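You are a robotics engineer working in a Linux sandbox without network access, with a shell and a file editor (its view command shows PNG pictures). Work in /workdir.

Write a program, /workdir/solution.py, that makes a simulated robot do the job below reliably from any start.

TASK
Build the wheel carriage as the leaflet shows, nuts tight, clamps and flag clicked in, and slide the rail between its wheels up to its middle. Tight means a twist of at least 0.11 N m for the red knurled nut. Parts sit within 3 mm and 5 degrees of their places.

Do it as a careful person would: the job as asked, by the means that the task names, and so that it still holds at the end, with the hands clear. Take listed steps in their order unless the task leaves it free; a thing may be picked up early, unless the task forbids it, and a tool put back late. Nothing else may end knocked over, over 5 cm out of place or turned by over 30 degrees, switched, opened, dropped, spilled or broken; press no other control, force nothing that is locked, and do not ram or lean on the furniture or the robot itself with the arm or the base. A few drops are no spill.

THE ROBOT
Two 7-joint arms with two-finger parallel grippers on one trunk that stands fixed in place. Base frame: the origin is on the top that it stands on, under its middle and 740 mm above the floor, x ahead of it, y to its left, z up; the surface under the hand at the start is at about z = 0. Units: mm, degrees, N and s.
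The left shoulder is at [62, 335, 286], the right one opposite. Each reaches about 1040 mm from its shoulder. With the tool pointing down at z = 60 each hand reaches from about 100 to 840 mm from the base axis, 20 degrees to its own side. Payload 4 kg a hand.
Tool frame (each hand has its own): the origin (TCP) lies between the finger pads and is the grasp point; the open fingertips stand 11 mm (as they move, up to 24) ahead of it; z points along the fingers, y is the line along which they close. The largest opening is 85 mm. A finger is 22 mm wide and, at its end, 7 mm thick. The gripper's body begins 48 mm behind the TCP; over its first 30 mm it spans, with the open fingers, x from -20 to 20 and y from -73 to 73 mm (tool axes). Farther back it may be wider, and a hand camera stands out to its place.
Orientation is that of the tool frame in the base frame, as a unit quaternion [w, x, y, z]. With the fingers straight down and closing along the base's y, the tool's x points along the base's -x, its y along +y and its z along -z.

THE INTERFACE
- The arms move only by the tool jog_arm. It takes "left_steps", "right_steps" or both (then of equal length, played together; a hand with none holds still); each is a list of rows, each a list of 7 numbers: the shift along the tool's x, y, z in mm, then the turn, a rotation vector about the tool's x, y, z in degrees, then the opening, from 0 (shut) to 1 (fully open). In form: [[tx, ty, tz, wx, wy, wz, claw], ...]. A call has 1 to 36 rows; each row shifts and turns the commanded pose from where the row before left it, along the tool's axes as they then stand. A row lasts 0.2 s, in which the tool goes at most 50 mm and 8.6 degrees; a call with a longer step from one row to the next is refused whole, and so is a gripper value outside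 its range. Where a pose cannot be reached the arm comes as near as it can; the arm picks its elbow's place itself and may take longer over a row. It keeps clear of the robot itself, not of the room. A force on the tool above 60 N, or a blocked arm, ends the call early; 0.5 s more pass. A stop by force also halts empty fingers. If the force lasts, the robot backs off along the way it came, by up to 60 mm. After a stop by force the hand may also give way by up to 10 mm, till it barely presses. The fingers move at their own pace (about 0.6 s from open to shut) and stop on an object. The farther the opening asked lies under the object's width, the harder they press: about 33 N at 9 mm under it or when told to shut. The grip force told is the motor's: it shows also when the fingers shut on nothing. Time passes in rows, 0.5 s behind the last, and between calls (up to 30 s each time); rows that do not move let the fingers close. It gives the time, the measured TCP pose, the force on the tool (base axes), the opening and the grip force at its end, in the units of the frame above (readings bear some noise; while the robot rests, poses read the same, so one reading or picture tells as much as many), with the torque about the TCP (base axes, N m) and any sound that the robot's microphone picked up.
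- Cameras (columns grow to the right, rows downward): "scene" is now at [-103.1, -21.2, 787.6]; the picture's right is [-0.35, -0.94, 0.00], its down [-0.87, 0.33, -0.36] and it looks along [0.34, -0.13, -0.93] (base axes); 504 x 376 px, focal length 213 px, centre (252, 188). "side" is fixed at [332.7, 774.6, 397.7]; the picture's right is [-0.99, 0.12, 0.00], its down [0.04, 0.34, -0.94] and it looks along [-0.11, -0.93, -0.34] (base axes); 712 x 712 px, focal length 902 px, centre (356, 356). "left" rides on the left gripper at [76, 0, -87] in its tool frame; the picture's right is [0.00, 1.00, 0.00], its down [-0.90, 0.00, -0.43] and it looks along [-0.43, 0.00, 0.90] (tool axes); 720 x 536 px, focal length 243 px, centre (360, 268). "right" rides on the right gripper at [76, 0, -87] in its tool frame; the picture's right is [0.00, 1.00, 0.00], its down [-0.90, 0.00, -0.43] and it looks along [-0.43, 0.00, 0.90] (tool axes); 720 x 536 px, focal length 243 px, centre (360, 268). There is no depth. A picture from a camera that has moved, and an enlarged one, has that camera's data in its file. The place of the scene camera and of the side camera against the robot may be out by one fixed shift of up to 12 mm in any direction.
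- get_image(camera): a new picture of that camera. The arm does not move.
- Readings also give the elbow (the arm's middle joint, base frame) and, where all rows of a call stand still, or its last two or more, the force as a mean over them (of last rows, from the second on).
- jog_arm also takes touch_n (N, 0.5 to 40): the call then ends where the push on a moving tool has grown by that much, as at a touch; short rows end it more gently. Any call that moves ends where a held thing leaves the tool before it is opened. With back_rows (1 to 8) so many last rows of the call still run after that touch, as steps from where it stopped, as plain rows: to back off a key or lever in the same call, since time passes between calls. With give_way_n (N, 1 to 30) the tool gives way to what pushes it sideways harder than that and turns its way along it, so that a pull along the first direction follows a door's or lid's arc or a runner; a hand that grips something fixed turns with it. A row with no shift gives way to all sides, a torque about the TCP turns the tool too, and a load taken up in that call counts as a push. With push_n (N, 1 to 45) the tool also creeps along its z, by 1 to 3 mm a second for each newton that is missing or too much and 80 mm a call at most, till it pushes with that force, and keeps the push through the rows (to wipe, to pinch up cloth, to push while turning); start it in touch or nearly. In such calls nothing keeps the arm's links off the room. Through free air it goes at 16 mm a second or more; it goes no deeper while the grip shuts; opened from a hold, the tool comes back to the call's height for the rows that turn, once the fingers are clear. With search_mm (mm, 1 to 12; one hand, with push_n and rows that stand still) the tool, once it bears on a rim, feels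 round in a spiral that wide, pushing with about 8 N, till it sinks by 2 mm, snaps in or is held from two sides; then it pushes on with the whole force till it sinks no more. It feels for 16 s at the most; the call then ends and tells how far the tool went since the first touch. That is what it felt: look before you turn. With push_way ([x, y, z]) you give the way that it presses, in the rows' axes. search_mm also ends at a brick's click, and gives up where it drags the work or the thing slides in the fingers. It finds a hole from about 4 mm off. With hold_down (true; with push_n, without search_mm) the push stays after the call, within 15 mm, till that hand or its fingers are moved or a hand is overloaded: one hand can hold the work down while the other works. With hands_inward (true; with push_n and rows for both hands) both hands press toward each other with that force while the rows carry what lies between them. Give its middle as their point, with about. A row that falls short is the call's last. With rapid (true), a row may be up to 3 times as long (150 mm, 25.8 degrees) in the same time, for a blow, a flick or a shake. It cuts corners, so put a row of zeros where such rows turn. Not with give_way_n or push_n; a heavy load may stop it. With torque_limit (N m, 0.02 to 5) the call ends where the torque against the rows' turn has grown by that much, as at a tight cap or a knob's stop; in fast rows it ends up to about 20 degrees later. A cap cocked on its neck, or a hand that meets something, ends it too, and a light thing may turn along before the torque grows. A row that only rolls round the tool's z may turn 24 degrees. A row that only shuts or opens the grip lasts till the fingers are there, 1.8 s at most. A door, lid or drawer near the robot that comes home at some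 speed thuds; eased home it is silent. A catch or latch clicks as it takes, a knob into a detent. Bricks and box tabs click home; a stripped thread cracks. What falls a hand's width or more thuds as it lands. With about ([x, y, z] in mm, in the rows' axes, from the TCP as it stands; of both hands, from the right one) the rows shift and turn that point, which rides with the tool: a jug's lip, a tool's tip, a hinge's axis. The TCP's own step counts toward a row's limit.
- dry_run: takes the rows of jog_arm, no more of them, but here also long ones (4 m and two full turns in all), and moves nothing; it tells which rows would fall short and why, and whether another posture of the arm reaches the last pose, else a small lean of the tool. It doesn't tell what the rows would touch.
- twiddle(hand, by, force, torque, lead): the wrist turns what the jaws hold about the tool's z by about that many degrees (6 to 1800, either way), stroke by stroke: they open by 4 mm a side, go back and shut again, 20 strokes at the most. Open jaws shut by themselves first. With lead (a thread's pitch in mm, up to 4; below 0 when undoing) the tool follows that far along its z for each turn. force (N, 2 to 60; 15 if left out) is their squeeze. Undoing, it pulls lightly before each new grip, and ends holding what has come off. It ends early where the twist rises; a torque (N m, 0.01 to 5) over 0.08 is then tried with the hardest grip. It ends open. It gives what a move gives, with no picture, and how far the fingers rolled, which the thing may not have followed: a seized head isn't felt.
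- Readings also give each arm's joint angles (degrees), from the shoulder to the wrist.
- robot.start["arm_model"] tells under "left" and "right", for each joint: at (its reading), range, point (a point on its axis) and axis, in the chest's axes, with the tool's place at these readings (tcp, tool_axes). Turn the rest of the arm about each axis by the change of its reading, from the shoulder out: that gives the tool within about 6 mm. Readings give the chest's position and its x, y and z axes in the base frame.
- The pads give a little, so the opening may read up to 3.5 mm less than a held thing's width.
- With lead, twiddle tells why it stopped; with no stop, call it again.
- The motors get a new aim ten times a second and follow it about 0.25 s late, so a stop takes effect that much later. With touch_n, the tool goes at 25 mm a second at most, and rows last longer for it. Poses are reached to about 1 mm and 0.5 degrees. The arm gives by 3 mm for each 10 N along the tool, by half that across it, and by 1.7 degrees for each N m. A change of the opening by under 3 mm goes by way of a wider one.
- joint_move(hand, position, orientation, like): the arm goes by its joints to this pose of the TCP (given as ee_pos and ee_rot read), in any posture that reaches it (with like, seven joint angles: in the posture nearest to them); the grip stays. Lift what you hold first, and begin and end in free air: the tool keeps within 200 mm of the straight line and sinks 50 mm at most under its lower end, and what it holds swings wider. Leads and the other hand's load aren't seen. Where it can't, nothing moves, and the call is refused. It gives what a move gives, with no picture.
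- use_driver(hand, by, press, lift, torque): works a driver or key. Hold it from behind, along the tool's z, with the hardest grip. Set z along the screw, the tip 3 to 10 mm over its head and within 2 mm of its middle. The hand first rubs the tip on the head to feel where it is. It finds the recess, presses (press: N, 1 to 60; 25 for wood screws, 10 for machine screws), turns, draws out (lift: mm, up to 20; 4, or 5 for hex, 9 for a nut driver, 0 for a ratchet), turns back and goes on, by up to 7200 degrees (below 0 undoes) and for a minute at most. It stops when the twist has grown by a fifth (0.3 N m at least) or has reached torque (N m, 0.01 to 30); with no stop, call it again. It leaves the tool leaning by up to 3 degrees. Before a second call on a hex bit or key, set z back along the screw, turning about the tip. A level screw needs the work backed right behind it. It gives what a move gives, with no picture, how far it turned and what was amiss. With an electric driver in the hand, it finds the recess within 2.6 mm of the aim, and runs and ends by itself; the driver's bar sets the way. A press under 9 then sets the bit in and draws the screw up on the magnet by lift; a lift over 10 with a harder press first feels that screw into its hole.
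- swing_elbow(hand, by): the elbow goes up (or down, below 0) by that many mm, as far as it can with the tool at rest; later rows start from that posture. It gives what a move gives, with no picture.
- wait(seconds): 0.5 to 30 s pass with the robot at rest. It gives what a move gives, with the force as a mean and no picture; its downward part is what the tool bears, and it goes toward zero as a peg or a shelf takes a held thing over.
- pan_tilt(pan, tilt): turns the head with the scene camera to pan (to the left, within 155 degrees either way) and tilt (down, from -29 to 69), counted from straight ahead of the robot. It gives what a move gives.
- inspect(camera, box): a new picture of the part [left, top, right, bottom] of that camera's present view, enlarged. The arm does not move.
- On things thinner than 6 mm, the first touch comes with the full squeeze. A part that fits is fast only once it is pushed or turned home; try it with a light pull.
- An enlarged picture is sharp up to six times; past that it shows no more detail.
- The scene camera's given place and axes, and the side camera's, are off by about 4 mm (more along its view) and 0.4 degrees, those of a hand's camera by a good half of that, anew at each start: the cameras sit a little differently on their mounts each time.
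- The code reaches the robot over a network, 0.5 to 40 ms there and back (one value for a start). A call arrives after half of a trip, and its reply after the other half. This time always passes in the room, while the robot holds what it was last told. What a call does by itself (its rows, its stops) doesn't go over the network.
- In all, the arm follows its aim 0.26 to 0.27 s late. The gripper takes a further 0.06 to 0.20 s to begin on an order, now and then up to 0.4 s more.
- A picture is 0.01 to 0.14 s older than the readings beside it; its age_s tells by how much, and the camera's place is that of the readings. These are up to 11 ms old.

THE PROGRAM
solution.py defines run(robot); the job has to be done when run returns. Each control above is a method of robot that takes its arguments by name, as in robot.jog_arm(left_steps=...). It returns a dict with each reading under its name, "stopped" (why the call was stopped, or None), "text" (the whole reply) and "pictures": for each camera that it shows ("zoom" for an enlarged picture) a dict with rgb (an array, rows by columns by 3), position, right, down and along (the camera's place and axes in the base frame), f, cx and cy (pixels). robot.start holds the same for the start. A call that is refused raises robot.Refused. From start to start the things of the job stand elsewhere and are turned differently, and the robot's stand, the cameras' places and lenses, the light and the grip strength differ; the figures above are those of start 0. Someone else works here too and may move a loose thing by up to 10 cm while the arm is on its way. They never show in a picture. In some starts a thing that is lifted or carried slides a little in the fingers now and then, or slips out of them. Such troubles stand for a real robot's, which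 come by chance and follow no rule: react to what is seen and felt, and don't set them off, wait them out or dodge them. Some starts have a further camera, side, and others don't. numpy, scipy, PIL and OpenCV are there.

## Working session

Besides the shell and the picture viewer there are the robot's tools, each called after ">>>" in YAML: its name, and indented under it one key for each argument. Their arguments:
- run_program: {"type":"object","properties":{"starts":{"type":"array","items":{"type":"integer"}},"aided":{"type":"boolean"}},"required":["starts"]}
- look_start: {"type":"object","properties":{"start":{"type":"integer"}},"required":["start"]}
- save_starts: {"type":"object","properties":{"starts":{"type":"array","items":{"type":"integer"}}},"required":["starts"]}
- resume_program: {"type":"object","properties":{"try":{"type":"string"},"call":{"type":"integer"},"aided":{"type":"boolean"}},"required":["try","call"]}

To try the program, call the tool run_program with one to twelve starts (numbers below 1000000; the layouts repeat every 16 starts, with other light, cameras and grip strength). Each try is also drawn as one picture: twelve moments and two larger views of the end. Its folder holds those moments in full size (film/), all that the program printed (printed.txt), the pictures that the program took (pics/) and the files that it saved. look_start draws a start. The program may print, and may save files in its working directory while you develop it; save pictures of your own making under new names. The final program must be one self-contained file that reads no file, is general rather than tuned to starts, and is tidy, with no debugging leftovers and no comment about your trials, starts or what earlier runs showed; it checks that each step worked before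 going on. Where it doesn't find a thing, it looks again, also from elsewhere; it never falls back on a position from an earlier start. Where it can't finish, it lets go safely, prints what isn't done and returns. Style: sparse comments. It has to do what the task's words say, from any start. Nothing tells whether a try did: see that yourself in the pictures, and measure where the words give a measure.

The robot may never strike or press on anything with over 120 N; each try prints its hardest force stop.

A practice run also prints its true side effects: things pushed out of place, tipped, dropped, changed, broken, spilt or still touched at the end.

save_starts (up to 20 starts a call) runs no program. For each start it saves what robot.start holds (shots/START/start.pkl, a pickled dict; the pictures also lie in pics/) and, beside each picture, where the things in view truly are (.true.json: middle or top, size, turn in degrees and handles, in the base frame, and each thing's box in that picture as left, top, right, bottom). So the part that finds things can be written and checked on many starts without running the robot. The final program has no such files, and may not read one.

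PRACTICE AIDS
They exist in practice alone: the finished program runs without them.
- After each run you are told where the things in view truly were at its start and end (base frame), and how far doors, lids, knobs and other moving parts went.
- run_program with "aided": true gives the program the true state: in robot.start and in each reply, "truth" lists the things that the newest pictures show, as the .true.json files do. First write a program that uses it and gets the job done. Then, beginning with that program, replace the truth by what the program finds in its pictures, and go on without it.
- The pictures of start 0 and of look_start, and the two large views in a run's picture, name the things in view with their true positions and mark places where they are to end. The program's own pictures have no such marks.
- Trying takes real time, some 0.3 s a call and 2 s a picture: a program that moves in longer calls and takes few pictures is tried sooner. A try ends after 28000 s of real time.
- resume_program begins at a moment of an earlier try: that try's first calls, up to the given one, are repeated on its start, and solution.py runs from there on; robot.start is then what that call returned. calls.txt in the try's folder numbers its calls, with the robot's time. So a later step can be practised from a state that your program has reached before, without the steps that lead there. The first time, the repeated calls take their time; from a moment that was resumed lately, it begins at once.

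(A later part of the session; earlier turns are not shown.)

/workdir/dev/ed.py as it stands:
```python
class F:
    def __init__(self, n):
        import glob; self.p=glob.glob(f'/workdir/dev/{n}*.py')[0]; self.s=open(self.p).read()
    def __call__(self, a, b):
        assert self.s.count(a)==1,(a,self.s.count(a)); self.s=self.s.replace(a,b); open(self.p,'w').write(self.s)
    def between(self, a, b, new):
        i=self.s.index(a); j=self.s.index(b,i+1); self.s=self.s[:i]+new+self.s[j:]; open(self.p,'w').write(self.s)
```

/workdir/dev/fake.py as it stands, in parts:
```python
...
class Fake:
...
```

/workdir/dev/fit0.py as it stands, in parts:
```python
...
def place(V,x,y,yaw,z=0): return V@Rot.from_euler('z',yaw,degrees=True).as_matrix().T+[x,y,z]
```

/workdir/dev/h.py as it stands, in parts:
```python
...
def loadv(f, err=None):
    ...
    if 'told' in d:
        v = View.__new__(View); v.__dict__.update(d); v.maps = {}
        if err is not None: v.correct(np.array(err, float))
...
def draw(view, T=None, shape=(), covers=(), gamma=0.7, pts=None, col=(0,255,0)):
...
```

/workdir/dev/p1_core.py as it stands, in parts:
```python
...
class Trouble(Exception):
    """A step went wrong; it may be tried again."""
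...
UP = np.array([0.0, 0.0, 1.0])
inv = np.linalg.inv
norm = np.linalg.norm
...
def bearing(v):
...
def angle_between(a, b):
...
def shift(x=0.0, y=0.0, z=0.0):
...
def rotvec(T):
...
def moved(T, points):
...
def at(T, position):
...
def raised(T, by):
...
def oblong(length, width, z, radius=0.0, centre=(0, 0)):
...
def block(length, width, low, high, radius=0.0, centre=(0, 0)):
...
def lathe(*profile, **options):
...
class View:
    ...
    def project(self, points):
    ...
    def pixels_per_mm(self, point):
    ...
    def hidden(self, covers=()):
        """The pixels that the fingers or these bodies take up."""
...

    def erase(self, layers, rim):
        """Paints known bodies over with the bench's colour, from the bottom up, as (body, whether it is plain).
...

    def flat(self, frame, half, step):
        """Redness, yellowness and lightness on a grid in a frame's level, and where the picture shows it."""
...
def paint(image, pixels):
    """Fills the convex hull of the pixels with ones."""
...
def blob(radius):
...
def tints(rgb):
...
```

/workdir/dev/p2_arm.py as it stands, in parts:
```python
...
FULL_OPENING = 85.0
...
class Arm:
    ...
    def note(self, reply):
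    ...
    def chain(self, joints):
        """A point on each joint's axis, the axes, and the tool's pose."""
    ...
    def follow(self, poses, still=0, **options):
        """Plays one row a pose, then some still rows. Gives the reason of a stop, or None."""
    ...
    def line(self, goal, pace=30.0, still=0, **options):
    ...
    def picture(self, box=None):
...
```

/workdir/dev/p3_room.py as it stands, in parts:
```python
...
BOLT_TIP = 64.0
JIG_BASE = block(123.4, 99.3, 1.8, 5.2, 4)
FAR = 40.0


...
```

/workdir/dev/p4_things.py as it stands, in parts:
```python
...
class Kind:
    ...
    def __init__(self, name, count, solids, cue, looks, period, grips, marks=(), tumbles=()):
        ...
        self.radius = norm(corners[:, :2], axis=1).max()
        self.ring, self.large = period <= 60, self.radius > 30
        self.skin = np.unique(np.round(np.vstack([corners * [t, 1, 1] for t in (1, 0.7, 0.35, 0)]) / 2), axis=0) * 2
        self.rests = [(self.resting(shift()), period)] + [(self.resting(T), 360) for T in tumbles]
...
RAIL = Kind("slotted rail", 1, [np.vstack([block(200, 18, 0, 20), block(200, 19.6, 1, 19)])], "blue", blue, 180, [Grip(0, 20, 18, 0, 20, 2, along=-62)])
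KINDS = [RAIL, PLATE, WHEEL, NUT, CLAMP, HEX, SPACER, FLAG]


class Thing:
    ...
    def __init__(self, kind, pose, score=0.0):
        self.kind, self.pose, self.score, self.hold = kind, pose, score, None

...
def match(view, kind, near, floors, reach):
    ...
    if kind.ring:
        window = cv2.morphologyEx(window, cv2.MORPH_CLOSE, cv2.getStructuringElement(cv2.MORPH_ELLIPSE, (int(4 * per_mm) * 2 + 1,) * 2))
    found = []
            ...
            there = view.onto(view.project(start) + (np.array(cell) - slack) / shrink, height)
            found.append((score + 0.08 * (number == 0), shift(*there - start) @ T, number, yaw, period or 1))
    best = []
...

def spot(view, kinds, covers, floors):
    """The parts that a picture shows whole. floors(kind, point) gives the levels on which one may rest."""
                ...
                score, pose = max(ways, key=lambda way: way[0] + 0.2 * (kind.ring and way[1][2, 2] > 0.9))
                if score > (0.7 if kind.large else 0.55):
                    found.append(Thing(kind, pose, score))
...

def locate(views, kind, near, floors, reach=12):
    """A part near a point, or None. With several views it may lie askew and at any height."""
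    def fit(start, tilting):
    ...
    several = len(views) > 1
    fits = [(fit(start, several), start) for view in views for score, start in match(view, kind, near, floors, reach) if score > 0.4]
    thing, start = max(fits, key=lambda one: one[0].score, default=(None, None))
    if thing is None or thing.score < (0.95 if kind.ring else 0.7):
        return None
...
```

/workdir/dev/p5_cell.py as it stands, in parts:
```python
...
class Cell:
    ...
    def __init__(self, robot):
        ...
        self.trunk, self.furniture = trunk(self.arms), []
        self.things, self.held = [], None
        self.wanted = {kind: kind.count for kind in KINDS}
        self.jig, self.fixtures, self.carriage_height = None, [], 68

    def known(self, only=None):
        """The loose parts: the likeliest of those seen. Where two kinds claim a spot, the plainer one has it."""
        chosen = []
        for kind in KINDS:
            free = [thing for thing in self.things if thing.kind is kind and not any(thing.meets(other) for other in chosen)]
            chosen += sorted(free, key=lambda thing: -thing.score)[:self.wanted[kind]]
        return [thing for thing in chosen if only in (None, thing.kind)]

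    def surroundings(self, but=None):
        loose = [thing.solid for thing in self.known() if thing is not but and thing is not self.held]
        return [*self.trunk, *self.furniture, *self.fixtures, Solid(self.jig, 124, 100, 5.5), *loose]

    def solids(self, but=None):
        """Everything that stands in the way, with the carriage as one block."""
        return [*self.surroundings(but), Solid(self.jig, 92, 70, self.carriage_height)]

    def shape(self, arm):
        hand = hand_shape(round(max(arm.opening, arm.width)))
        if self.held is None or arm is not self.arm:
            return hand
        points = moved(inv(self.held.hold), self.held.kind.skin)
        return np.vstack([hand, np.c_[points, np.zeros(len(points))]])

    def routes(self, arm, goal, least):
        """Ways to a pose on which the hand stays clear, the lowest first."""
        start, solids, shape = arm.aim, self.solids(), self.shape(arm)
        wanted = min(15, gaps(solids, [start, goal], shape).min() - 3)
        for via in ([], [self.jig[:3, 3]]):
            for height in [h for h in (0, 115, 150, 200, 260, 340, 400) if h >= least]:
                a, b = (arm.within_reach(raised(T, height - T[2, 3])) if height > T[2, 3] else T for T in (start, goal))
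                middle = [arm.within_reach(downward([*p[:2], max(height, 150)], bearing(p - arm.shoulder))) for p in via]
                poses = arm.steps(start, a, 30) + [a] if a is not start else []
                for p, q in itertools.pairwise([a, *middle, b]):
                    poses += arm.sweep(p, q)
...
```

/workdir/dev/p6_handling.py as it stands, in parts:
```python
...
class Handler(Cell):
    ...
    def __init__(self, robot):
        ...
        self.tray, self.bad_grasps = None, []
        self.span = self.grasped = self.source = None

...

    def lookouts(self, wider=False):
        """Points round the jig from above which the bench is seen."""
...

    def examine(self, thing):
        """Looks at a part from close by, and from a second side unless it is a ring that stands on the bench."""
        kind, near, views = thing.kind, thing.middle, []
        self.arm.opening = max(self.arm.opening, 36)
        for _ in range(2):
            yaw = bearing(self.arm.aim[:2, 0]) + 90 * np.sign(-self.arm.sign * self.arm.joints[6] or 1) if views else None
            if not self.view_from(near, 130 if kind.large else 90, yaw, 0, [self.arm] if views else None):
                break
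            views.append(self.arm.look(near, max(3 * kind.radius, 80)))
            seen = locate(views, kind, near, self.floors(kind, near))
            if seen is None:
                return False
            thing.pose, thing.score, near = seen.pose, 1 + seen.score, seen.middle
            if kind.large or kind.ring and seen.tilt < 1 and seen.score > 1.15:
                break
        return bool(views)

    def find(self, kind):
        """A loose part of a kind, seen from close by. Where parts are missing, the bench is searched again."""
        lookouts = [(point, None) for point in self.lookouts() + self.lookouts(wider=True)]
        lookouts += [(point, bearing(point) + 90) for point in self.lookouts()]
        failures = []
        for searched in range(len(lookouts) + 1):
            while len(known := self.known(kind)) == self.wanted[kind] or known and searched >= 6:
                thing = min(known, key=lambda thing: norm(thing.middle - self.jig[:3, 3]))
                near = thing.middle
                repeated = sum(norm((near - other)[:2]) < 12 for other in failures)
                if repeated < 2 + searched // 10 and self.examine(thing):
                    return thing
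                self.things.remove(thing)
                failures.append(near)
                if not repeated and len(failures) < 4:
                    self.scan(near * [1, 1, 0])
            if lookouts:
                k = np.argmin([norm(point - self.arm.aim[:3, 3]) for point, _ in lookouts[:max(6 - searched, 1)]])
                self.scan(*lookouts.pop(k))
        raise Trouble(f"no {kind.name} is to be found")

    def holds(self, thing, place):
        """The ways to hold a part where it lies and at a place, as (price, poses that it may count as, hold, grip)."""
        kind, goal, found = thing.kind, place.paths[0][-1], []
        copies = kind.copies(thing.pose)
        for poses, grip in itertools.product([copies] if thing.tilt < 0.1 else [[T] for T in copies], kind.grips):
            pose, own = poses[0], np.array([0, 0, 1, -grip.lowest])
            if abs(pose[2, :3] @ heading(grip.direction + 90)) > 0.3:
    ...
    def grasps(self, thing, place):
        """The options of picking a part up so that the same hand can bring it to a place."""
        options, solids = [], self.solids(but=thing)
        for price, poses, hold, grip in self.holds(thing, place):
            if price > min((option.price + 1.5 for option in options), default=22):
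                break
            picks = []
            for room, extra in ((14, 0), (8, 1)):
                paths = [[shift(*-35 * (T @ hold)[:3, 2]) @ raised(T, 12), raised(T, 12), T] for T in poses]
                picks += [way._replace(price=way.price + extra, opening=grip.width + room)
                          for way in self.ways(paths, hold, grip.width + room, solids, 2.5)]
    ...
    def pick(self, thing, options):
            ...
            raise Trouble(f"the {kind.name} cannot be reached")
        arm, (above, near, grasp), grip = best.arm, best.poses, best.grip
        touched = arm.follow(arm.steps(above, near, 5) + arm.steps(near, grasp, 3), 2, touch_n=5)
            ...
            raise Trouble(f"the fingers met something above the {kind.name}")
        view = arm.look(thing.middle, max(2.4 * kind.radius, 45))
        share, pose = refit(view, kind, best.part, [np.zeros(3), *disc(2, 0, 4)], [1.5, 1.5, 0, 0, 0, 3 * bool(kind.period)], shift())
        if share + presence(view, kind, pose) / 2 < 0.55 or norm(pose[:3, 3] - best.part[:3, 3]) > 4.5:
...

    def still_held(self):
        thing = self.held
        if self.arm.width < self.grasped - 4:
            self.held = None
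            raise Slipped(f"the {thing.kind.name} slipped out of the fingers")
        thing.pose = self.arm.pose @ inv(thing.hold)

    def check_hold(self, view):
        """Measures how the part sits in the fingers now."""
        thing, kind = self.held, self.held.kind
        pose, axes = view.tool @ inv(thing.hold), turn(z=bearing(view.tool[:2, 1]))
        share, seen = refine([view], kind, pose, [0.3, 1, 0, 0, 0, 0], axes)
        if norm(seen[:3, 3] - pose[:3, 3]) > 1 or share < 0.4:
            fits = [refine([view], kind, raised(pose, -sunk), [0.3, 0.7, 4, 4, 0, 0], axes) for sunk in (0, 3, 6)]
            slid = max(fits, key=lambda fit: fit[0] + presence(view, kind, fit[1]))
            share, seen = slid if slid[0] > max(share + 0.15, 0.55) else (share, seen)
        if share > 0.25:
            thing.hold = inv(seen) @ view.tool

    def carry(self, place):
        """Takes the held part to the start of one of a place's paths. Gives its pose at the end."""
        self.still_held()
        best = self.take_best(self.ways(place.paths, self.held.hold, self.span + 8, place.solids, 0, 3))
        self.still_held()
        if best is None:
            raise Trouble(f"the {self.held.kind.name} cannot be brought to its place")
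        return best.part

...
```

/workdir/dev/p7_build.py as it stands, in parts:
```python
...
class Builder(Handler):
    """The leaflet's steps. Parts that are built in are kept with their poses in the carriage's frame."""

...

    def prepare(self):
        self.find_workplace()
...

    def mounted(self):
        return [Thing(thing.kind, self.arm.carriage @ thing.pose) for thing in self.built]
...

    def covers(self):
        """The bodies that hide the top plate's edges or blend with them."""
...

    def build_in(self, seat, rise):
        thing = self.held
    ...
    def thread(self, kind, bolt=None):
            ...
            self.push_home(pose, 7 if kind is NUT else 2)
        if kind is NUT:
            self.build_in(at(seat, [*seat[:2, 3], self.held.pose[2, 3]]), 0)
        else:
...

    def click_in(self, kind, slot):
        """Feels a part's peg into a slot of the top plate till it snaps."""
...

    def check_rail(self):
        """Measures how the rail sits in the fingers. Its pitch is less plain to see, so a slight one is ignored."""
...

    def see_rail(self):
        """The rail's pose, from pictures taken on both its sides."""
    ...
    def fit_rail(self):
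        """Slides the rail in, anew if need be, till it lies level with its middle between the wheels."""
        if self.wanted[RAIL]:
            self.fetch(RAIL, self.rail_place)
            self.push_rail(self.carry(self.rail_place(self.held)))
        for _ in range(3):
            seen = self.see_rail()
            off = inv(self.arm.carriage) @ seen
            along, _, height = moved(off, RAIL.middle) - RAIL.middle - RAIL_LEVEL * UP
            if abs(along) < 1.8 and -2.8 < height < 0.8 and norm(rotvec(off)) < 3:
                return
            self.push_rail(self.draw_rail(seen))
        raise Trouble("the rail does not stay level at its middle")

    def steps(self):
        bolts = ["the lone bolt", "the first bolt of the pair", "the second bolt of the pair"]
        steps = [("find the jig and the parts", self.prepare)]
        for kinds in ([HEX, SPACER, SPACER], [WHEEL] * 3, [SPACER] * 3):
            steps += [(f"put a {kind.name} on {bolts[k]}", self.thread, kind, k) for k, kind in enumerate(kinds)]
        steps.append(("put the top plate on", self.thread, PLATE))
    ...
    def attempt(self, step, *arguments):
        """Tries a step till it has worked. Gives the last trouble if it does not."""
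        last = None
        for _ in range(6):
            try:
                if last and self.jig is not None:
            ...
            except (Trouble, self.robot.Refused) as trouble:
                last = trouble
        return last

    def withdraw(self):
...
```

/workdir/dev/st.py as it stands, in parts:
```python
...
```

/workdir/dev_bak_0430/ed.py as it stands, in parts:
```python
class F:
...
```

```bash
cd /workdir && python3 - <<'E'
exec(open('dev/ed.py').read())
f=F('p1')
f.between('    def erase(self','    def flat(self','''    def erase(self, layers, dark):
        """Paints known bodies over with the bench's colour. Layers go from the bottom up, as (body, whether it is plain).

        What stands out from a plain body stays. A dark part does so only by its light middle, round which some more is kept.
        """
        tint, shown = tints(cv2.GaussianBlur(self.rgb, (0, 0), 0.9)), ~self.hidden()
        owner, keep = np.full(shown.shape, -1), np.zeros(shown.shape, np.uint8)
        scale, light = self.pixels_per_mm(layers[0][0].mean(0)), tint[..., 2]
        for k, (body, _) in enumerate(layers):
            owner[cv2.dilate(paint(np.zeros_like(keep), self.project(body)), blob(scale)) > 0] = k
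        for k, (_, plain) in enumerate(layers):
            if plain and (own := shown & (owner == k)).any():
                usual, high = np.percentile(tint[own], [50, 80], axis=0)
                keep[own] = ((light > high[2] + 0.22) | (norm((tint - usual)[..., :2], axis=-1) > 0.25))[own]
        keep = cv2.morphologyEx(cv2.morphologyEx(keep, cv2.MORPH_CLOSE, blob(3.5 * scale)), cv2.MORPH_OPEN, blob(1.5 * scale))
        if dark and (owner == 0).any():
            usual = np.median(light[owner == 0])
            keep |= (cv2.dilate(keep, blob(4 * scale)) | (owner == 0)) & (light < usual - 0.35)
        r, y, mean = self.bench
        bench = np.exp(mean + np.array([2 * r + y, y - r, -r - 2 * y]) / 3) - 6
        self.rgb, self.maps = np.where(((keep == 0) & (owner >= 0))[..., None], np.uint8(bench), self.rgb), {}

''')
f=F('p3')
f('''JIG_BASE = block(123.4, 99.3, 1.8, 5.2, 4)
''','''JIG_BASE = block(123.4, 99.3, 1.8, 5.2, 4)
JIG_SCREWS = [lathe((3.3, 5), (2.5, 7), centre=(u, v)) for u in (55.5, -55.5) for v in (43.3, -43.3)]
''')
f=F('p4')
f('''        self.ring, self.large = period <= 60, self.radius > 30
''','''        self.ring, self.large, self.grey = period <= 60, self.radius > 30, cue in (None, "grey", "dark")
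''')
f('''cv2.getStructuringElement(cv2.MORPH_ELLIPSE, (int(4 * per_mm) * 2 + 1,) * 2))''','''blob(4 * per_mm - 0.5))''')
f('''shift(*there - start) @ T, number, yaw, period or 1))''','''shift(*there - start) @ T, (number, floor), yaw, period or 1))''')
f('''KINDS = [RAIL, PLATE, WHEEL, NUT, CLAMP, HEX, SPACER, FLAG]
''','''KINDS = [RAIL, PLATE, WHEEL, NUT, CLAMP, HEX, SPACER, FLAG]
SURE = 1.25
''')
f('''self.kind, self.pose, self.score, self.hold = kind, pose, score, None''','''self.kind, self.pose, self.score, self.hold, self.examined = kind, pose, score, None, False''')

f=F('p5')
f.between('        self.things, self.held = [], None','    def shape(self, arm)','''        self.things, self.held = [], None
        self.wanted = {kind: kind.count for kind in KINDS}
        self.jig, self.fixtures = None, []
        self.built, self.tops, self.carriage_height = [], [16.0] * 3, 68

    def known(self, only=None):
        """The loose parts: the likeliest of those seen. Where two kinds claim a spot, the plainer one has it."""
        chosen = []
        for thing in sorted(self.things, key=lambda thing: (not thing.examined, KINDS.index(thing.kind), -thing.score)):
            if sum(other.kind is thing.kind for other in chosen) < self.wanted[thing.kind] and not any(map(thing.meets, chosen)):
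                chosen.append(thing)
        return [thing for thing in chosen if only in (None, thing.kind)]

    def mounted(self):
        """The parts that are built in; built has them in the carriage's frame."""
        return [Thing(thing.kind, self.arm.carriage @ thing.pose) for thing in self.built]

    def at_jig(self, point, reach):
        return Solid(self.jig, 124, 100, 300).gap(np.r_[point[:2], 150]) < reach

    def surroundings(self, but=None):
        loose = [thing.solid for thing in self.known() if thing is not but and thing is not self.held]
        return [*self.trunk, *self.furniture, *self.fixtures, Solid(self.jig, 124, 100, 5.5), *loose]

    def solids(self, but=None):
        """Everything that stands in the way, with the carriage as one block."""
        return [*self.surroundings(but), Solid(self.jig, 92, 70, self.carriage_height)]

    def carriage_solids(self, thing, bolt=None):
        """The same with the carriage in detail, but for the bolt that the fingers straddle."""
        C = self.arm.carriage
        guides = [Solid(C @ shift(a * u, b * v), length, width, 20) for a in (1, -1) for b in (1, -1)
                  for u, v, length, width in ((43, 26, 5, 18), (36.5, 32, 12, 5))]
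        bolts = [post(C @ shift(*b), 2.6, BOLT_TIP) for k, b in enumerate(BOLTS) if k != bolt]
        return [*self.surroundings(thing), Solid(C, 80, 58, 16), *guides, *bolts, *(other.solid for other in self.mounted())]

''')

f=F('p6')
f.between('        self.span = self.grasped = self.source = None','    def lookouts(self','''        self.span = self.grasped = self.source = self.lost = None

    def floors(self, kind, point):
        """The levels on which a part near a point may rest."""
        if self.at_jig(point, 10):
            C, reach = self.arm.carriage, 0.7 * kind.radius + 3
            solids = [Solid(self.jig, 124, 100, 5.2), Solid(C, 80, 58, 16), *(thing.solid for thing in self.mounted()),
                      *(post(C @ shift(*b), 0, BOLT_TIP) for b in BOLTS if kind in (PLATE, NUT))]
            tops = [(round(solid.corners[:, 2].max()), solid.gap(np.r_[point[:2], solid.corners[:, 2].mean()], 99)) for solid in solids]
            least = max((top for top, gap in tops if gap < -reach), default=0)
            return sorted({top for top, gap in tops + [(0, 0)] if gap < reach and top >= least})
        if kind is PLATE:
            return [15, 0]
        if self.tray is None:
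            return [5.5, 0] if kind in (CLAMP, FLAG) else [0]
        return [5.5] if self.tray.gap(np.r_[point[:2], 2]) < 0 else [0]

    def look_for(self, kind, point, span):
        """A picture round a point. Near the jig, what could be taken for a part of this kind is painted out."""
        view, C = self.arm.look(point, span), self.arm.carriage
        layers = [(body, thing.kind is PLATE and kind.grey) for thing in self.mounted() for body in thing.bodies
                  if kind.grey or thing.kind.cue == kind.cue]
        if kind.grey:
            layers = [(moved(self.jig, block(123.4, 99.3, 0, 5.2, 4)), True), *((moved(self.jig, body), False) for body in JIG_SCREWS),
                      (moved(C, block(90, 68, 5, 16)), True), (moved(C, oblong(78, 56, 16)), True),
                      *layers, *((moved(C, body), False) for body in bolt_shapes(self.tops))]
        if layers and self.at_jig(point, 30):
            view.erase(layers, kind is WHEEL)
        return view

    def add(self, found):
        for thing in found:
            rivals = [other for other in self.things if other.kind is thing.kind and thing.meets(other)]
            if norm((thing.middle - self.jig[:3, 3])[:2]) < 600 and all(thing.score > other.score for other in rivals):
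                self.things = [other for other in self.things if other not in rivals] + [thing]

    def scan(self, point, yaw=None):
        """Notes the parts that lie on the bench round a point."""
        if self.view_from(point, 230, yaw):
            covers = [solid.corners for solid in (*self.trunk, *self.furniture[:1], Solid(self.jig, 84, 62, 64))]
            self.add(spot(self.arm.look(point, 340), [kind for kind in KINDS if self.wanted[kind]], covers, self.floors))
            if self.wanted[RAIL] and not self.known(RAIL):
                self.add(spot(self.arm.picture(), [RAIL], covers, self.floors))

    def scan_jig(self, kind, yaw):
        """Notes the parts of a kind that lie on the jig or right beside it."""
        point = self.jig[:3, 3] + 20 * UP
        self.arm.opening = FULL_OPENING
        if self.view_from(point, 150 + 60 * kind.large, yaw, 60):
            found = spot(self.look_for(kind, point, 200 + 2 * kind.size[0]), [kind], [], self.floors, 0.4)
            self.add(thing for thing in found if self.at_jig(thing.middle, 15 + kind.radius))

''')
f.between('    def examine(self','    def holds(self','''    def examine(self, thing):
        """Looks at a part from close by, and from a second side unless it plainly lies flat. It may turn out to be another."""
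        kind, near, views = thing.kind, thing.middle, []
        self.arm.opening = max(self.arm.opening, 36)
        floors = self.floors(kind, near)
        for _ in range(2):
            yaw = bearing(self.arm.aim[:2, 0]) + 90 * np.sign(-self.arm.sign * self.arm.joints[6] or 1) if views else None
            distance = max(130 if kind.large else 90, (self.carriage_height + 50 - near[2]) * self.at_jig(near, 10))
            if not self.view_from(near, distance, yaw, 35 * self.at_jig(near, 10), [self.arm] if views else None):
                break
            views.append(self.look_for(kind, near, max(3 * kind.radius, 80)))
            seen = locate(views, kind, near, floors, self.at_jig(near, 10))
            if seen is None:
                return False
            near = seen.middle
            if (kind.large or kind.ring and seen.tilt < 1) and seen.score > SURE and not self.at_jig(near, 10):
                break
        if not views:
            return False
        if kind.grey and seen.score < SURE and not self.at_jig(near, 10):
            rivals = [locate(views, other, near, floors) for other in KINDS if other.grey and other is not kind and self.wanted[other]]
            seen = max(filter(None, [seen, *rivals]), key=lambda one: one.score)
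        thing.kind, thing.pose, thing.score, thing.examined = seen.kind, seen.pose, 1 + seen.score, True
        return seen.kind is kind

    def searches(self, kind):
        """Looks round, a picture at a time: first where the last part fell, then on the jig and ever farther off."""
        yaw, fell = bearing(self.arm.aim[:2, 0]), [self.lost.middle * [1, 1, 0]] if self.lost and self.lost.kind is kind else []
        yield from (self.scan(point) for point in fell if not self.at_jig(point, 20))
        yield self.scan_jig(kind, None)
        points = self.lookouts()
        while points:
            yield self.scan(points.pop(np.argmin([norm(point - self.arm.aim[:3, 3]) for point in points])))
        yield self.scan_jig(kind, yaw + 90)
        yield from (self.scan(point) for point in self.lookouts(wider=True))
        yield self.scan_jig(kind, yaw - 90)
        yield from (self.scan(point, bearing(point) + 90) for point in self.lookouts())

    def find(self, kind):
        """A loose part of a kind, seen from close by. Where parts are missing, they are searched for."""
        failures = []
        for searched, _ in enumerate(itertools.chain([None], self.searches(kind))):
            while len(known := self.known(kind)) == self.wanted[kind] or known and searched >= 9:
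                thing = min(known, key=lambda thing: norm(thing.middle - self.jig[:3, 3]))
                near = thing.middle
                repeated = sum(norm((near - other)[:2]) < 12 for other in failures)
                if repeated < 2 + searched // 10 and self.examine(thing):
                    self.lost = None
                    return thing
                if thing.kind is kind:
                    self.things.remove(thing)
                    failures.append(near)
                    if not repeated and len(failures) < 4 and not self.at_jig(near, 10):
                        self.scan(near * [1, 1, 0])
        raise Trouble(f"no {kind.name} is to be found")

''')
f('''        for poses, grip in itertools.product([copies] if thing.tilt < 0.1 else [[T] for T in copies], kind.grips):
''','''        grips = kind.grips + [grip._replace(price=grip.price + 3, along=grip.along + aside)
                              for grip in kind.grips for aside in (-6, 6) if self.at_jig(thing.middle, 10)]
        for poses, grip in itertools.product([copies] if thing.tilt < 0.1 else [[T] for T in copies], grips):
''')
f('''        options, solids = [], self.solids(but=thing)
''','''        options, cramped = [], self.at_jig(thing.middle, 25)
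        solids = self.carriage_solids(thing) if cramped else self.solids(but=thing)
        body = np.c_[thing.kind.skin, np.zeros(len(thing.kind.skin))]
''')
f('''            picks = []
            for room, extra in ((14, 0), (8, 1)):
                paths = [[shift(*-35 * (T @ hold)[:3, 2]) @ raised(T, 12), raised(T, 12), T] for T in poses]
''','''            picks, backs = [], (90, 60, 40, 20, 0) if cramped else (35, 0)
            paths = [[shift(*-back * (T @ hold)[:3, 2]) @ raised(T, 12) for back in backs] + [T] for T in poses]
            paths = [path for path in paths if not cramped or gaps(solids, path[:-1], body).min() > -1.5]
            for room, extra in ((14, 0), (8, 1)):
''')
f('''arm, (above, near, grasp), grip = best.arm, best.poses, best.grip''','''arm, (above, *_, near, grasp), grip = best.arm, best.poses, best.grip''')
f('''        view = arm.look(thing.middle, max(2.4 * kind.radius, 45))
        share, pose = refit(''','''        view = self.look_for(kind, thing.middle, max(2.4 * kind.radius, 45))
        share, pose = refit(''')
f.between('    def still_held(self','    def check_hold','''    def still_held(self):
        thing = self.held
        thing.pose = self.arm.pose @ inv(thing.hold)
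        if self.arm.width < self.grasped - 4:
            self.held, self.lost = None, thing
            raise Slipped(f"the {thing.kind.name} slipped out of the fingers")

    def regrip(self, pose):
        """Feels for the part that has just slipped at a pose below the hand, and holds it again if it is there."""
        arm, grasp = self.arm, pose @ self.lost.hold
        arm.grip(self.span + 10)
        arm.line(at(grasp, [*grasp[:2, 3], arm.aim[2, 3]]), 4, 1)
        if arm.line(grasp, 3, 1, touch_n=4) and arm.pose[2, 3] > grasp[2, 3] + 2:
            return False
        if abs(arm.grip(self.span - 5) - self.grasped) > 2:
            return False
        arm.grip(0)
        self.held, self.lost = self.lost, None
        self.still_held()
        return True

''')
f('''        best = self.take_best(self.ways(place.paths, self.held.hold, self.span + 8, place.solids, 0, 3))
        self.still_held()
''','''        try:
            best = self.take_best(self.ways(place.paths, self.held.hold, self.span + 8, place.solids, 0, 3))
        finally:
            self.still_held()
''')
f=F('p4')
f('def spot(view, kinds, covers, floors):','def spot(view, kinds, covers, floors, least=0.55):')
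f('''if score > (0.7 if kind.large else 0.55):''','''if score > least + 0.15 * kind.large:''')
f('def locate(views, kind, near, floors, reach=12):','def locate(views, kind, near, floors, dim=False):')
f('''With several views it may lie askew and at any height."""''','''With several views it may lie askew and at any height. dim: it is hard to make out there."""''')
f('''for score, start in match(view, kind, near, floors, reach) if score > 0.4]''','''for score, start in match(view, kind, near, floors, 12) if score > 0.4 - 0.1 * dim]''')
f('''thing.score < (0.95 if kind.ring else 0.7):''','''thing.score < (0.95 if kind.ring and not dim else 0.7):''')

f=F('p7')
f.between('''    """The leaflet's steps.''','    def prepare','''    """The leaflet's steps."""

''')
f.between('    def mounted(self','    def covers(self','')
f.between('    def build_in(self','        if kind is NUT:\n            self.build_in','''    def fell_into(self, seat):
        """Whether the part that has just slipped has dropped into a seat. If so, it is held again."""
        last = self.lost.pose
        pose = min(self.lost.kind.copies(self.arm.carriage @ seat), key=lambda T: norm(rotvec(inv(T) @ last)))
        return norm((pose - last)[:2, 3]) < 8 and norm(rotvec(inv(pose) @ last)) < 10 and self.regrip(pose)

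    def build_in(self, seat, rise):
        thing = self.held
        self.let_go(rise)
        self.wanted[thing.kind] -= 1
        self.built.append(Thing(thing.kind, seat))

    def thread(self, kind, bolt=None):
        """Puts a ring on a bolt, or the plate on all three, and lowers it till it rests."""
        seat = shift(*(BOLTS[bolt] if bolt is not None else (0, 0)), self.tops[bolt or 0])
        try:
            seat = self.bring(kind, seat, bolt)
            if (pose := self.feel_in(seat)) is not None:
                self.push_home(pose, 7 if kind is NUT else 2)
        except Slipped:
            if not self.fell_into(raised(seat, 5 * (kind is NUT))):
                raise
''')
f.between('    def click_in(self','    def check_rail','''    def press_in(self, seat):
        """Feels the held part's peg into a slot till it snaps."""
        arm = self.arm
        for force in (12, 18, 25):
            self.take_aim(seat)
            mouth = raised(arm.carriage @ seat, 6)
            if not self.hover(raised(mouth, 3)):
                break
            arm.snapped = False
            self.lower(raised(mouth, -2), 1, 3)
            if not arm.snapped:
                arm.follow([arm.aim] * 3, push_n=force, search_mm=4, push_way=(-arm.aim[2, :3]).tolist())
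                arm.note(self.robot.wait(seconds=1))
            if arm.snapped or self.has_caught():
                return
            arm.line(raised(arm.aim, 10), 5)
        raise Trouble(f"the {self.held.kind.name} does not click in")

    def click_in(self, kind, slot):
        seat = shift(*slot, DECK)
        for arm in self.arms:
            arm.snapped = False
        try:
            seat = self.bring(kind, seat)
            self.press_in(seat)
        except Slipped:
            self.arm.note(self.robot.wait(seconds=1))
            if not (self.arm.snapped and self.fell_into(seat)):
                raise
        self.carriage_height = 78
        self.build_in(seat, 45)

''')
f('''    def see_rail(self):''','''    def clear_rail(self):
        """Takes a rail that has slipped on its way in by its sunken end and draws it clear of the carriage."""
        pose = at(self.lost.pose, [*self.lost.pose[:2, 3], 5])
        along, across, _ = (inv(pose) @ self.arm.carriage)[:3, 3]
        if abs(across) < 10 and -10 < along < RAIL_RUN - 8 and self.lost.pose[2, 3] < 30 and self.regrip(pose):
            self.arm.line(pose @ shift(along - RAIL_RUN - 10) @ self.held.hold, 6)

    def see_rail(self):''')
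f.between('        if self.wanted[RAIL]:\n            self.fetch','    def steps(self','''        try:
            if self.wanted[RAIL]:
                self.fetch(RAIL, self.rail_place)
                self.push_rail(self.carry(self.rail_place(self.held)))
            for _ in range(3):
                seen = self.see_rail()
                off = inv(self.arm.carriage) @ seen
                along, _, height = moved(off, RAIL.middle) - RAIL.middle - RAIL_LEVEL * UP
                if abs(along) < 1.8 and -2.8 < height < 0.8 and norm(rotvec(off)) < 3:
                    return
                self.push_rail(self.draw_rail(seen))
        except Slipped:
            self.clear_rail()
            raise
        raise Trouble("the rail does not stay level at its middle")

''')
f('''        last = None
        for _ in range(6):
''','''        last, patience = None, 18
        while patience > 0:
''')
f('''                last = trouble
''','''                last = trouble
                patience -= 1 if isinstance(trouble, Slipped) else 3
''')
E
cat > dev/t_er2.py <<'E'
exec(open('/workdir/dev/st.py').read())
exec(open('/workdir/dev/t_er.py').read().split("\n",1)[1].split("if __name__")[0])
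import time
ims=[];lab=[]
for s,n,d,vs in cases():
    if len(sys.argv)>1 and str(s) not in sys.argv[1].split(','): continue
    c=Builder(Fake(s)); c.jig=d['jig']; c.arm.carriage=d['carriage']; c.tops=d['tops']; c.built=[Thing(byname[a],T) for a,T in d['built']]
    k=byname[d['kind']]
    tr=[t for v in vs for t in v.truth if t['name']==k.name] if isinstance(vs[0].truth[0],dict) and 'name' in vs[0].truth[0] else None
    pts=np.unique(np.array([t.get('middle') for t in tr],float),axis=0)
    pts=[p for p in pts if c.at_jig(p,25) and min(norm((p-moved(d['carriage'],[*b,0]))[:2]) for b in BOLTS)>2.5]
    out=[]
    for v in vs:
        c.arm.look=lambda *a:v
        c.look_for(k,c.jig[:3,3],0)
        found=[t for t in spot(v,[k],[],c.floors,0.4) if c.at_jig(t.middle,15+k.radius)]
        out.append(found)
    print(s,n,k.name,'truth',[p.tolist() for p in pts],'spots',[[f'{t.middle.round()} {t.score:.2f}' for t in f] for f in out])
    for t in out[0] or out[1]:
        t0=time.time(); fl=c.floors(k,t.middle); one=locate(vs[:1],k,t.middle,fl,True); r=locate(vs,k,t.middle,fl,True)
        print('     ',fl,one and f'{one.score:.2f}',r and f'{r.middle} tilt {r.tilt:.0f} {r.score:.2f}',f'{time.time()-t0:.0f}s',flush=True)
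        if r:
            for v in vs: ims.append(draw(v,r.pose,[(k.solids,0)]).crop((*(v.project(r.middle)-110),*(v.project(r.middle)+110)))); lab.append(f'{s} {n}')
mont(ims,'v/a.png',8,1,labels=lab)
E
python3 -c "
import pickle;d=pickle.load(open('runs/030_start7/v040.pkl','rb'));print(d['truth'][:2])"; python3 dev/t_er2.py
```

```text
[{'name': 'round spacer', 'centre': [369.0, -230.0, 31.0], 'size': [12.0, 12.0, 10.0], 'yaw': 38.0, 'tilt': 0, 'foot_top_z': [26.0, 36.0]}, {'name': 'guide wheel', 'centre': [363.0, -229.0, 21.0], 'size': [24.0, 24.0, 10.0], 'yaw': -44.0, 'tilt': 0, 'foot_top_z': [16.0, 26.0]}]Traceback (most recent call last):
  File "/workdir/dev/t_er2.py", line 11, in <module>
    pts=[p for p in pts if c.at_jig(p,25) and min(norm((p-moved(d['carriage'],[*b,0]))[:2]) for b in BOLTS)>2.5]
                           ~~~~~~~~^^^^^^
  File "dev/p5_cell.py", line 42, in at_jig
    return Solid(self.jig, 124, 100, 300).gap(np.r_[point[:2], 150]) < reach
                                                    ~~~~~^^^^
IndexError: invalid index to scalar variable.
```

```bash
cd /workdir && sed -i "s/t.get('middle')/t['centre']/" dev/t_er2.py && python3 dev/t_er2.py
```

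```text
7 21 hex spacer truth [] spots [[], []]
7 25 round spacer truth [] spots [[], []]
7 29 round spacer truth [[375.0, -250.0, 21.0]] spots [['[ 375. -250.   21.] 1.00'], ['[ 375. -249.   21.] 0.99']]
      [16] 1.62 [ 374.67 -249.74   23.88] tilt 0 1.59 0s
7 33 guide wheel truth [[363.0, -229.0, 21.0]] spots [['[ 365. -232.   21.] 0.60'], ['[ 374. -249.   21.] 0.72', '[ 362. -228.   21.] 0.81']]
      [16] 1.14 [ 362.19 -228.17   28.95] tilt 5 1.27 0s
7 37 guide wheel truth [[363.0, -229.0, 21.0]] spots [['[ 368. -231.   21.] 0.57'], ['[ 366. -229.   21.] 0.59']]
      [16] 1.02 [ 362.56 -230.56   32.43] tilt 0 1.11 1s
7 41 round spacer truth [[369.0, -230.0, 31.0], [375.0, -250.0, 21.0]] spots [['[ 374. -250.   21.] 0.98'], ['[ 375. -250.   21.] 0.99']]
      [16] 1.56 [ 374.38 -249.55   25.51] tilt 0 1.60 0s
8 30 guide wheel truth [] spots [[], []]
8 34 guide wheel truth [] spots [[], []]
8 38 round spacer truth [[262.0, 67.0, 12.0]] spots [['[263.  71.   5.] 0.57'], ['[264.  71.   5.] 0.53']]
      [0, 5] 0.78 [263.19  72.01  10.75] tilt 0 0.69 1s
8 42 guide wheel truth [[294.0, 45.0, 11.0]] spots [['[293.  45.  10.] 0.97'], ['[294.  46.  10.] 0.89', '[267.  66.   5.] 0.49']]
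      [0, 5] 1.31 [293.57  45.53  10.91] tilt 0 1.41 1s
8 46 round spacer truth [] spots [['[299.  43.   5.] 0.66'], ['[298.  42.  10.] 0.68']]
      [0, 5] 0.73 [298.69  41.81   7.25] tilt 90 0.68 1s
10 30 guide wheel truth [[307.0, -172.0, 21.0]] spots [['[ 308. -172.   21.] 0.70'], ['[ 304. -171.   21.] 0.84']]
      [16] 1.25 [ 306.7  -171.81   22.03] tilt 0 1.29 0s
10 34 guide wheel truth [[307.0, -172.0, 21.0], [345.0, -210.0, 11.0]] spots [['[ 309. -172.   21.] 0.73', '[ 346. -209.   10.] 0.98'], ['[ 346. -209.   10.] 0.99', '[ 306. -171.   21.] 0.87']]
      [16] 1.13 [ 307.08 -171.64   20.46] tilt 0 1.33 0s
      [0, 5] 1.27 [ 345.91 -209.25    9.05] tilt 0 1.35 1s
10 38 round spacer truth [] spots [['[ 347. -208.    5.] 0.63'], ['[ 310. -172.   21.] 0.68', '[ 348. -206.    5.] 0.70']]
      [5] 1.01 [ 344.39 -207.09   18.38] tilt 0 1.12 0s
10 42 guide wheel truth [[307.0, -172.0, 21.0], [345.0, -210.0, 11.0]] spots [['[ 347. -211.    5.] 0.93', '[ 307. -176.   21.] 0.66'], ['[ 304. -171.   21.] 0.79', '[ 346. -209.   10.] 0.94']]
      [0, 5] 1.35 [ 345.29 -209.04   11.19] tilt 0 1.21 1s
      [16, 26] 1.03 [ 305.71 -173.19   34.8 ] tilt 0 1.14 1s
10 46 round spacer truth [] spots [['[ 300. -170.   21.] 0.68', '[ 341. -209.   10.] 0.64'], ['[ 342. -212.    5.] 0.66', '[ 308. -176.   21.] 0.66']]
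      [16] 0.79 [ 308.59 -173.91   29.2 ] tilt 0 0.91 0s
      [5] 0.96 [ 342.38 -209.91   13.07] tilt 0 0.88 0s
0 38 round spacer truth [] spots [[], []]
0 42 round spacer truth [] spots [[], []]
0 46 round spacer truth [] spots [[], []]
0 50 top plate truth [[240.0, 9.0, 67.0]] spots [['[240.   8.  67.] 1.00'], ['[240.   8.  67.] 0.98']]
      [5, 16, 26, 36, 64] 1.76 [239.9    8.09  66.75] tilt 0 1.76 3s
12 42 round spacer truth [[306.0, -255.0, 11.0]] spots [['[ 307. -258.    5.] 0.91'], ['[ 306. -260.    5.] 0.88']]
      [0, 5] 1.43 [ 304.97 -255.47   12.65] tilt 0 1.42 1s
12 46 round spacer truth [[306.0, -255.0, 11.0]] spots [['[ 307. -258.    5.] 0.93'], ['[ 309. -259.    5.] 0.86']]
      [0, 5] 1.44 [ 304.72 -255.15   13.78] tilt 0 1.38 1s
12 50 round spacer truth [[306.0, -255.0, 11.0]] spots [['[ 306. -259.    5.] 0.92'], ['[ 307. -255.   10.] 0.94']]
      [0, 5] 1.41 [ 305.82 -254.88   12.21] tilt 0 1.44 1s
12 54 top plate truth [[273.0, -214.0, 67.0]] spots [['[ 273. -213.   67.] 0.98'], ['[ 273. -213.   67.] 0.98']]
      [5, 16, 26, 36, 64] 1.76 [ 272.89 -213.26   67.2 ] tilt 0 1.77 2s
```

View /workdir/v/a.png

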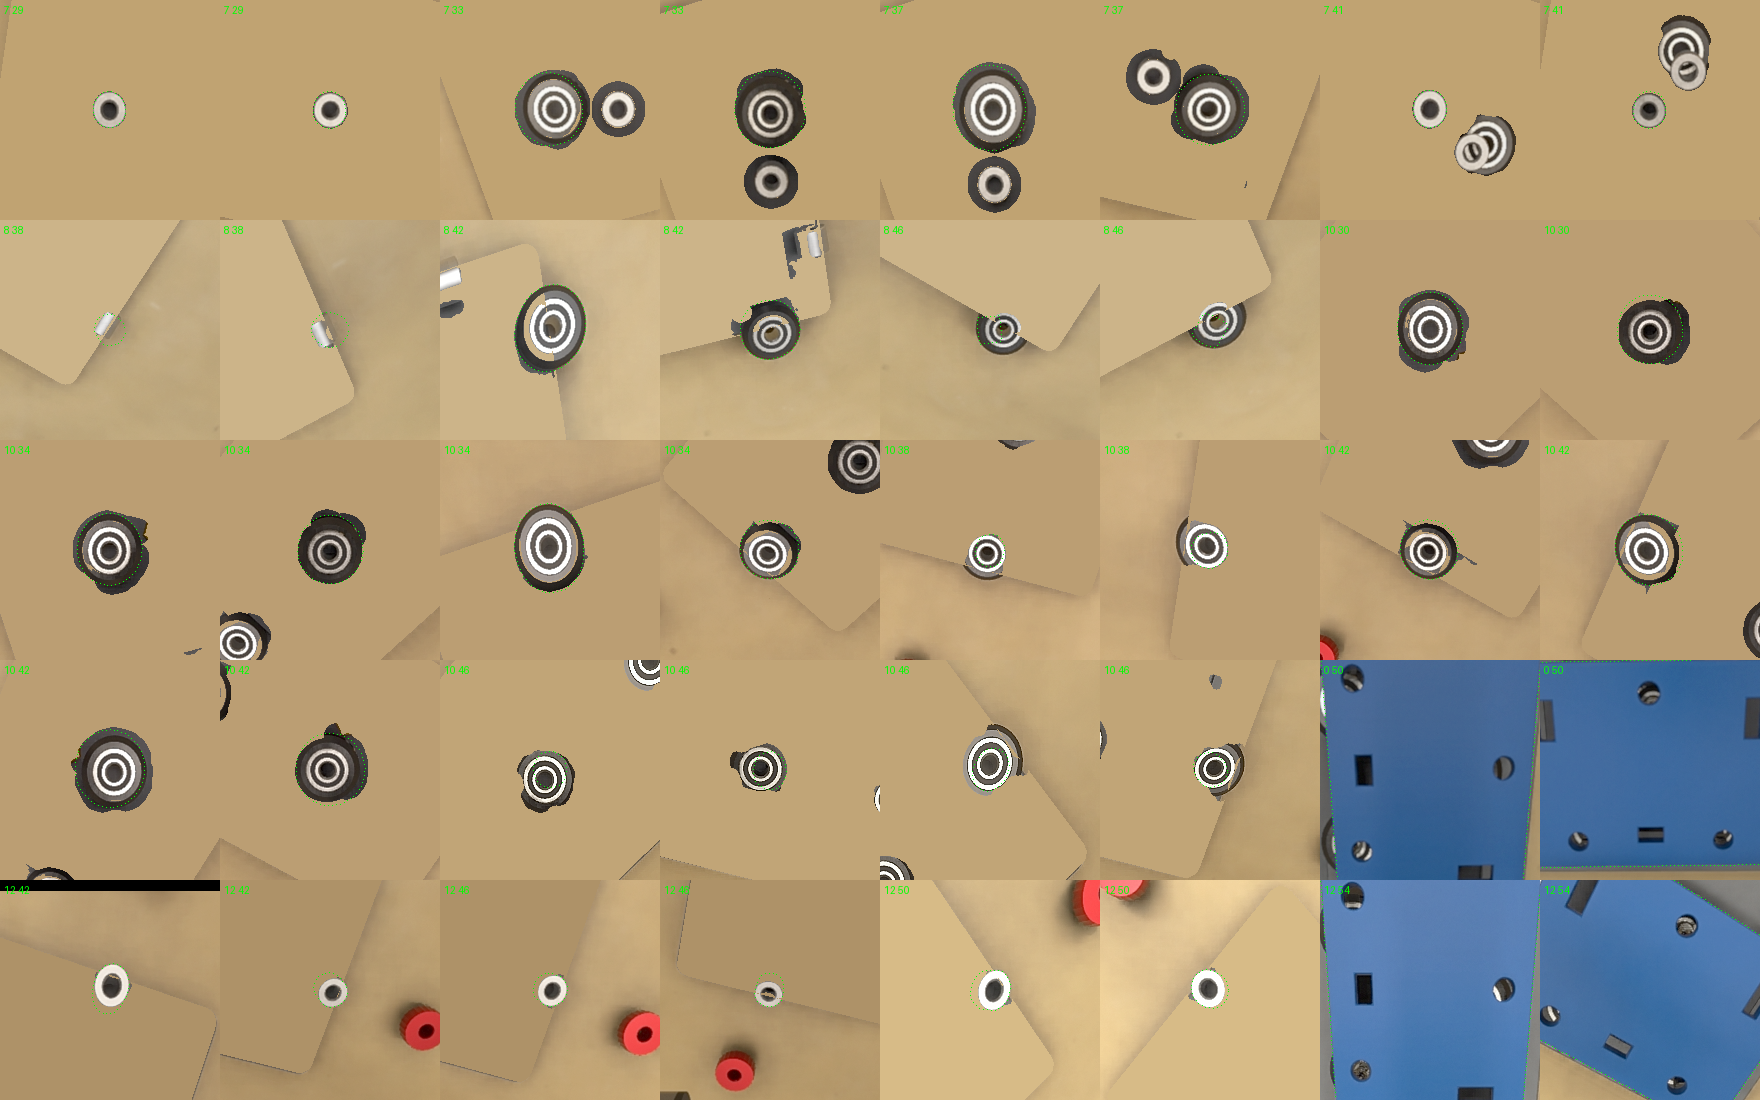

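```bash
cd /workdir && python3 - <<'E'
exec(open('dev/ed.py').read())
f=F('p1')
f('''"""Paints known bodies over with the bench's colour. Layers go from the bottom up, as (body, whether it is plain).''','''"""Lets known bodies pass for bare bench. Layers go from the bottom up, as (body, whether it is plain).''')
f.between('        r, y, mean = self.bench','    def flat(self','''        self.maps["tint"] = np.moveaxis(tint - self.bench, 2, 0) * ((keep > 0) | (owner < 0))
        self.erased = True

''')
f('''self.covers, self.maps, self.bench = [], {}, None''','''self.covers, self.maps, self.bench, self.erased = [], {}, None, False''')
f=F('p4')
f('''    shape = [(kind.solids, kind.cue)] + facing(views, kind, pose)''','''    shape = [(kind.solids, None if kind.grey and views[0].erased else kind.cue)] + facing(views, kind, pose)''')
f.between('def locate(views','    thing, start = max','''def locate(views, kind, near, floors):
    """A part near a point, or None. With several views it may lie askew and at any height."""
    def fit(start, lifting, tilting):
        spins = kind.period or abs(start[2, 2]) < 0.5
        doubt = [3, 3, 4 * lifting, 3 * tilting, 3 * tilting, 10 * bool(spins)]
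        share, pose = refine(views, kind, start, doubt, reaches=(3 + kind.radius / 30, 2, 1, 0.5))
        score = np.mean([presence(view, kind, pose) + marked(view, kind, pose) for view in views])
        sunk = np.clip(min(floors) - 1.5 - kind.bottom(pose), 0, 3)
        return Thing(kind, pose, score + 0.5 * share + 0.05 * pose[2, 2] - 0.05 * sunk - 0.15 * (dim and lifting))

    several, dim = len(views) > 1, kind.grey and views[0].erased
    starts = [start for view in views for score, start in match(view, kind, near, floors, 12) if score > 0.4 - 0.1 * dim]
    fits = [(fit(start, free, free), start) for start in starts for free in {several, several and not dim}]
''')
f('''    if several and angle_between(''','''    if several and not dim and angle_between(''')
f('''@ thing.pose, False)''','''@ thing.pose, True, False)''')
f('(0.95 if kind.ring and not dim else 0.7)','(0.7 - 0.1 * dim + 0.25 * (kind.ring and not dim))')
f=F('p6')
f('locate(views, kind, near, floors, self.at_jig(near, 10))','locate(views, kind, near, floors)')
E
sed -i 's/,fl,True)/,fl)/g' dev/t_er2.py; sed -i 's/v.maps = {}$/v.maps = {}; v.erased = False/' dev/h.py; python3 dev/t_er2.py 7,8,10,12
```

```text
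7 21 hex spacer truth [] spots [[], []]
7 25 round spacer truth [] spots [[], []]
7 29 round spacer truth [[375.0, -250.0, 21.0]] spots [['[ 375. -250.   21.] 1.01'], ['[ 375. -249.   21.] 0.99']]
      [16] 1.73 [ 374.65 -249.68   21.  ] tilt 0 1.55 1s
7 33 guide wheel truth [[363.0, -229.0, 21.0]] spots [['[ 365. -232.   21.] 0.60'], ['[ 374. -249.   21.] 0.73', '[ 362. -228.   21.] 0.79']]
      [16] 1.00 [ 361.88 -227.75   21.  ] tilt 0 1.06 1s
7 37 guide wheel truth [[363.0, -229.0, 21.0]] spots [['[ 367. -232.   21.] 0.57'], ['[ 366. -229.   21.] 0.59']]
      [16] 1.01 [ 360.8  -227.79   21.  ] tilt 0 1.01 1s
7 41 round spacer truth [[369.0, -230.0, 31.0], [375.0, -250.0, 21.0]] spots [['[ 374. -250.   21.] 0.99'], ['[ 375. -250.   21.] 0.99']]
      [16] 1.78 [ 374.44 -249.67   21.  ] tilt 0 1.57 1s
8 30 guide wheel truth [] spots [[], []]
8 34 guide wheel truth [] spots [[], []]
8 38 round spacer truth [[262.0, 67.0, 12.0]] spots [['[262.  71.   5.] 0.57'], ['[265.  71.   5.] 0.55']]
      [0, 5] 0.76 [263.49  71.68   5.  ] tilt 0 0.69 1s
8 42 guide wheel truth [[294.0, 45.0, 11.0]] spots [['[294.  45.  10.] 0.96'], ['[294.  46.  10.] 0.88', '[265.  65.   5.] 0.51']]
      [0, 5] 1.48 [293.98  45.66  10.  ] tilt 0 1.49 1s
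8 46 round spacer truth [] spots [['[299.  43.   5.] 0.66'], ['[298.  42.  10.] 0.69']]
      [0, 5] 0.75 [300.05  41.66   5.8 ] tilt 90 0.67 1s
10 30 guide wheel truth [[307.0, -172.0, 21.0]] spots [['[ 308. -172.   21.] 0.70'], ['[ 304. -171.   21.] 0.83']]
      [16] 1.25 [ 306.7  -171.78   21.  ] tilt 0 1.34 1s
10 34 guide wheel truth [[307.0, -172.0, 21.0], [345.0, -210.0, 11.0]] spots [['[ 309. -172.   21.] 0.73', '[ 346. -209.   10.] 0.97'], ['[ 346. -209.   10.] 0.99', '[ 306. -171.   21.] 0.86']]
      [16] 1.22 [ 307.03 -171.71   21.  ] tilt 0 1.33 1s
      [0, 5] 1.24 [ 345.67 -209.06   10.  ] tilt 0 1.40 1s
10 38 round spacer truth [] spots [['[ 347. -208.    5.] 0.64'], ['[ 310. -172.   21.] 0.68', '[ 348. -207.    5.] 0.71']]
      [5] 1.07 [ 345.76 -208.94   10.  ] tilt 0 1.08 1s
10 42 guide wheel truth [[307.0, -172.0, 21.0], [345.0, -210.0, 11.0]] spots [['[ 347. -211.    5.] 0.92', '[ 307. -176.   21.] 0.66'], ['[ 304. -171.   21.] 0.78', '[ 346. -209.   10.] 0.93']]
      [0, 5] 1.58 [ 345.58 -209.13   10.  ] tilt 0 1.36 1s
      [16, 26] 1.04 [ 304.75 -173.32   31.  ] tilt 0 1.11 1s
10 46 round spacer truth [] spots [['[ 341. -209.   10.] 0.64'], ['[ 343. -210.   10.] 0.66', '[ 308. -176.   21.] 0.65']]
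      [5] 0.96 [ 341.49 -208.88   10.  ] tilt 0 1.00 1s
12 42 round spacer truth [[306.0, -255.0, 11.0]] spots [['[ 307. -258.    5.] 0.89'], ['[ 306. -259.    5.] 0.87']]
      [0, 5] 1.49 [ 305.26 -256.     10.  ] tilt 0 1.39 1s
12 46 round spacer truth [[306.0, -255.0, 11.0]] spots [['[ 307. -258.    5.] 0.92'], ['[ 309. -259.    5.] 0.82']]
      [0, 5] 1.47 [ 307.35 -257.83    5.  ] tilt 0 1.27 1s
12 50 round spacer truth [[306.0, -255.0, 11.0]] spots [['[ 306. -259.    5.] 0.89'], ['[ 307. -255.   10.] 0.92']]
      [0, 5] 1.43 [ 306.15 -254.98   11.9 ] tilt 4 1.37 1s
12 54 top plate truth [[273.0, -214.0, 67.0]] spots [['[ 273. -213.   67.] 0.98'], ['[ 273. -213.   67.] 0.98']]
      [5, 16, 26, 36, 64] 1.76 [ 272.89 -213.26   67.2 ] tilt 0 1.77 2s
```

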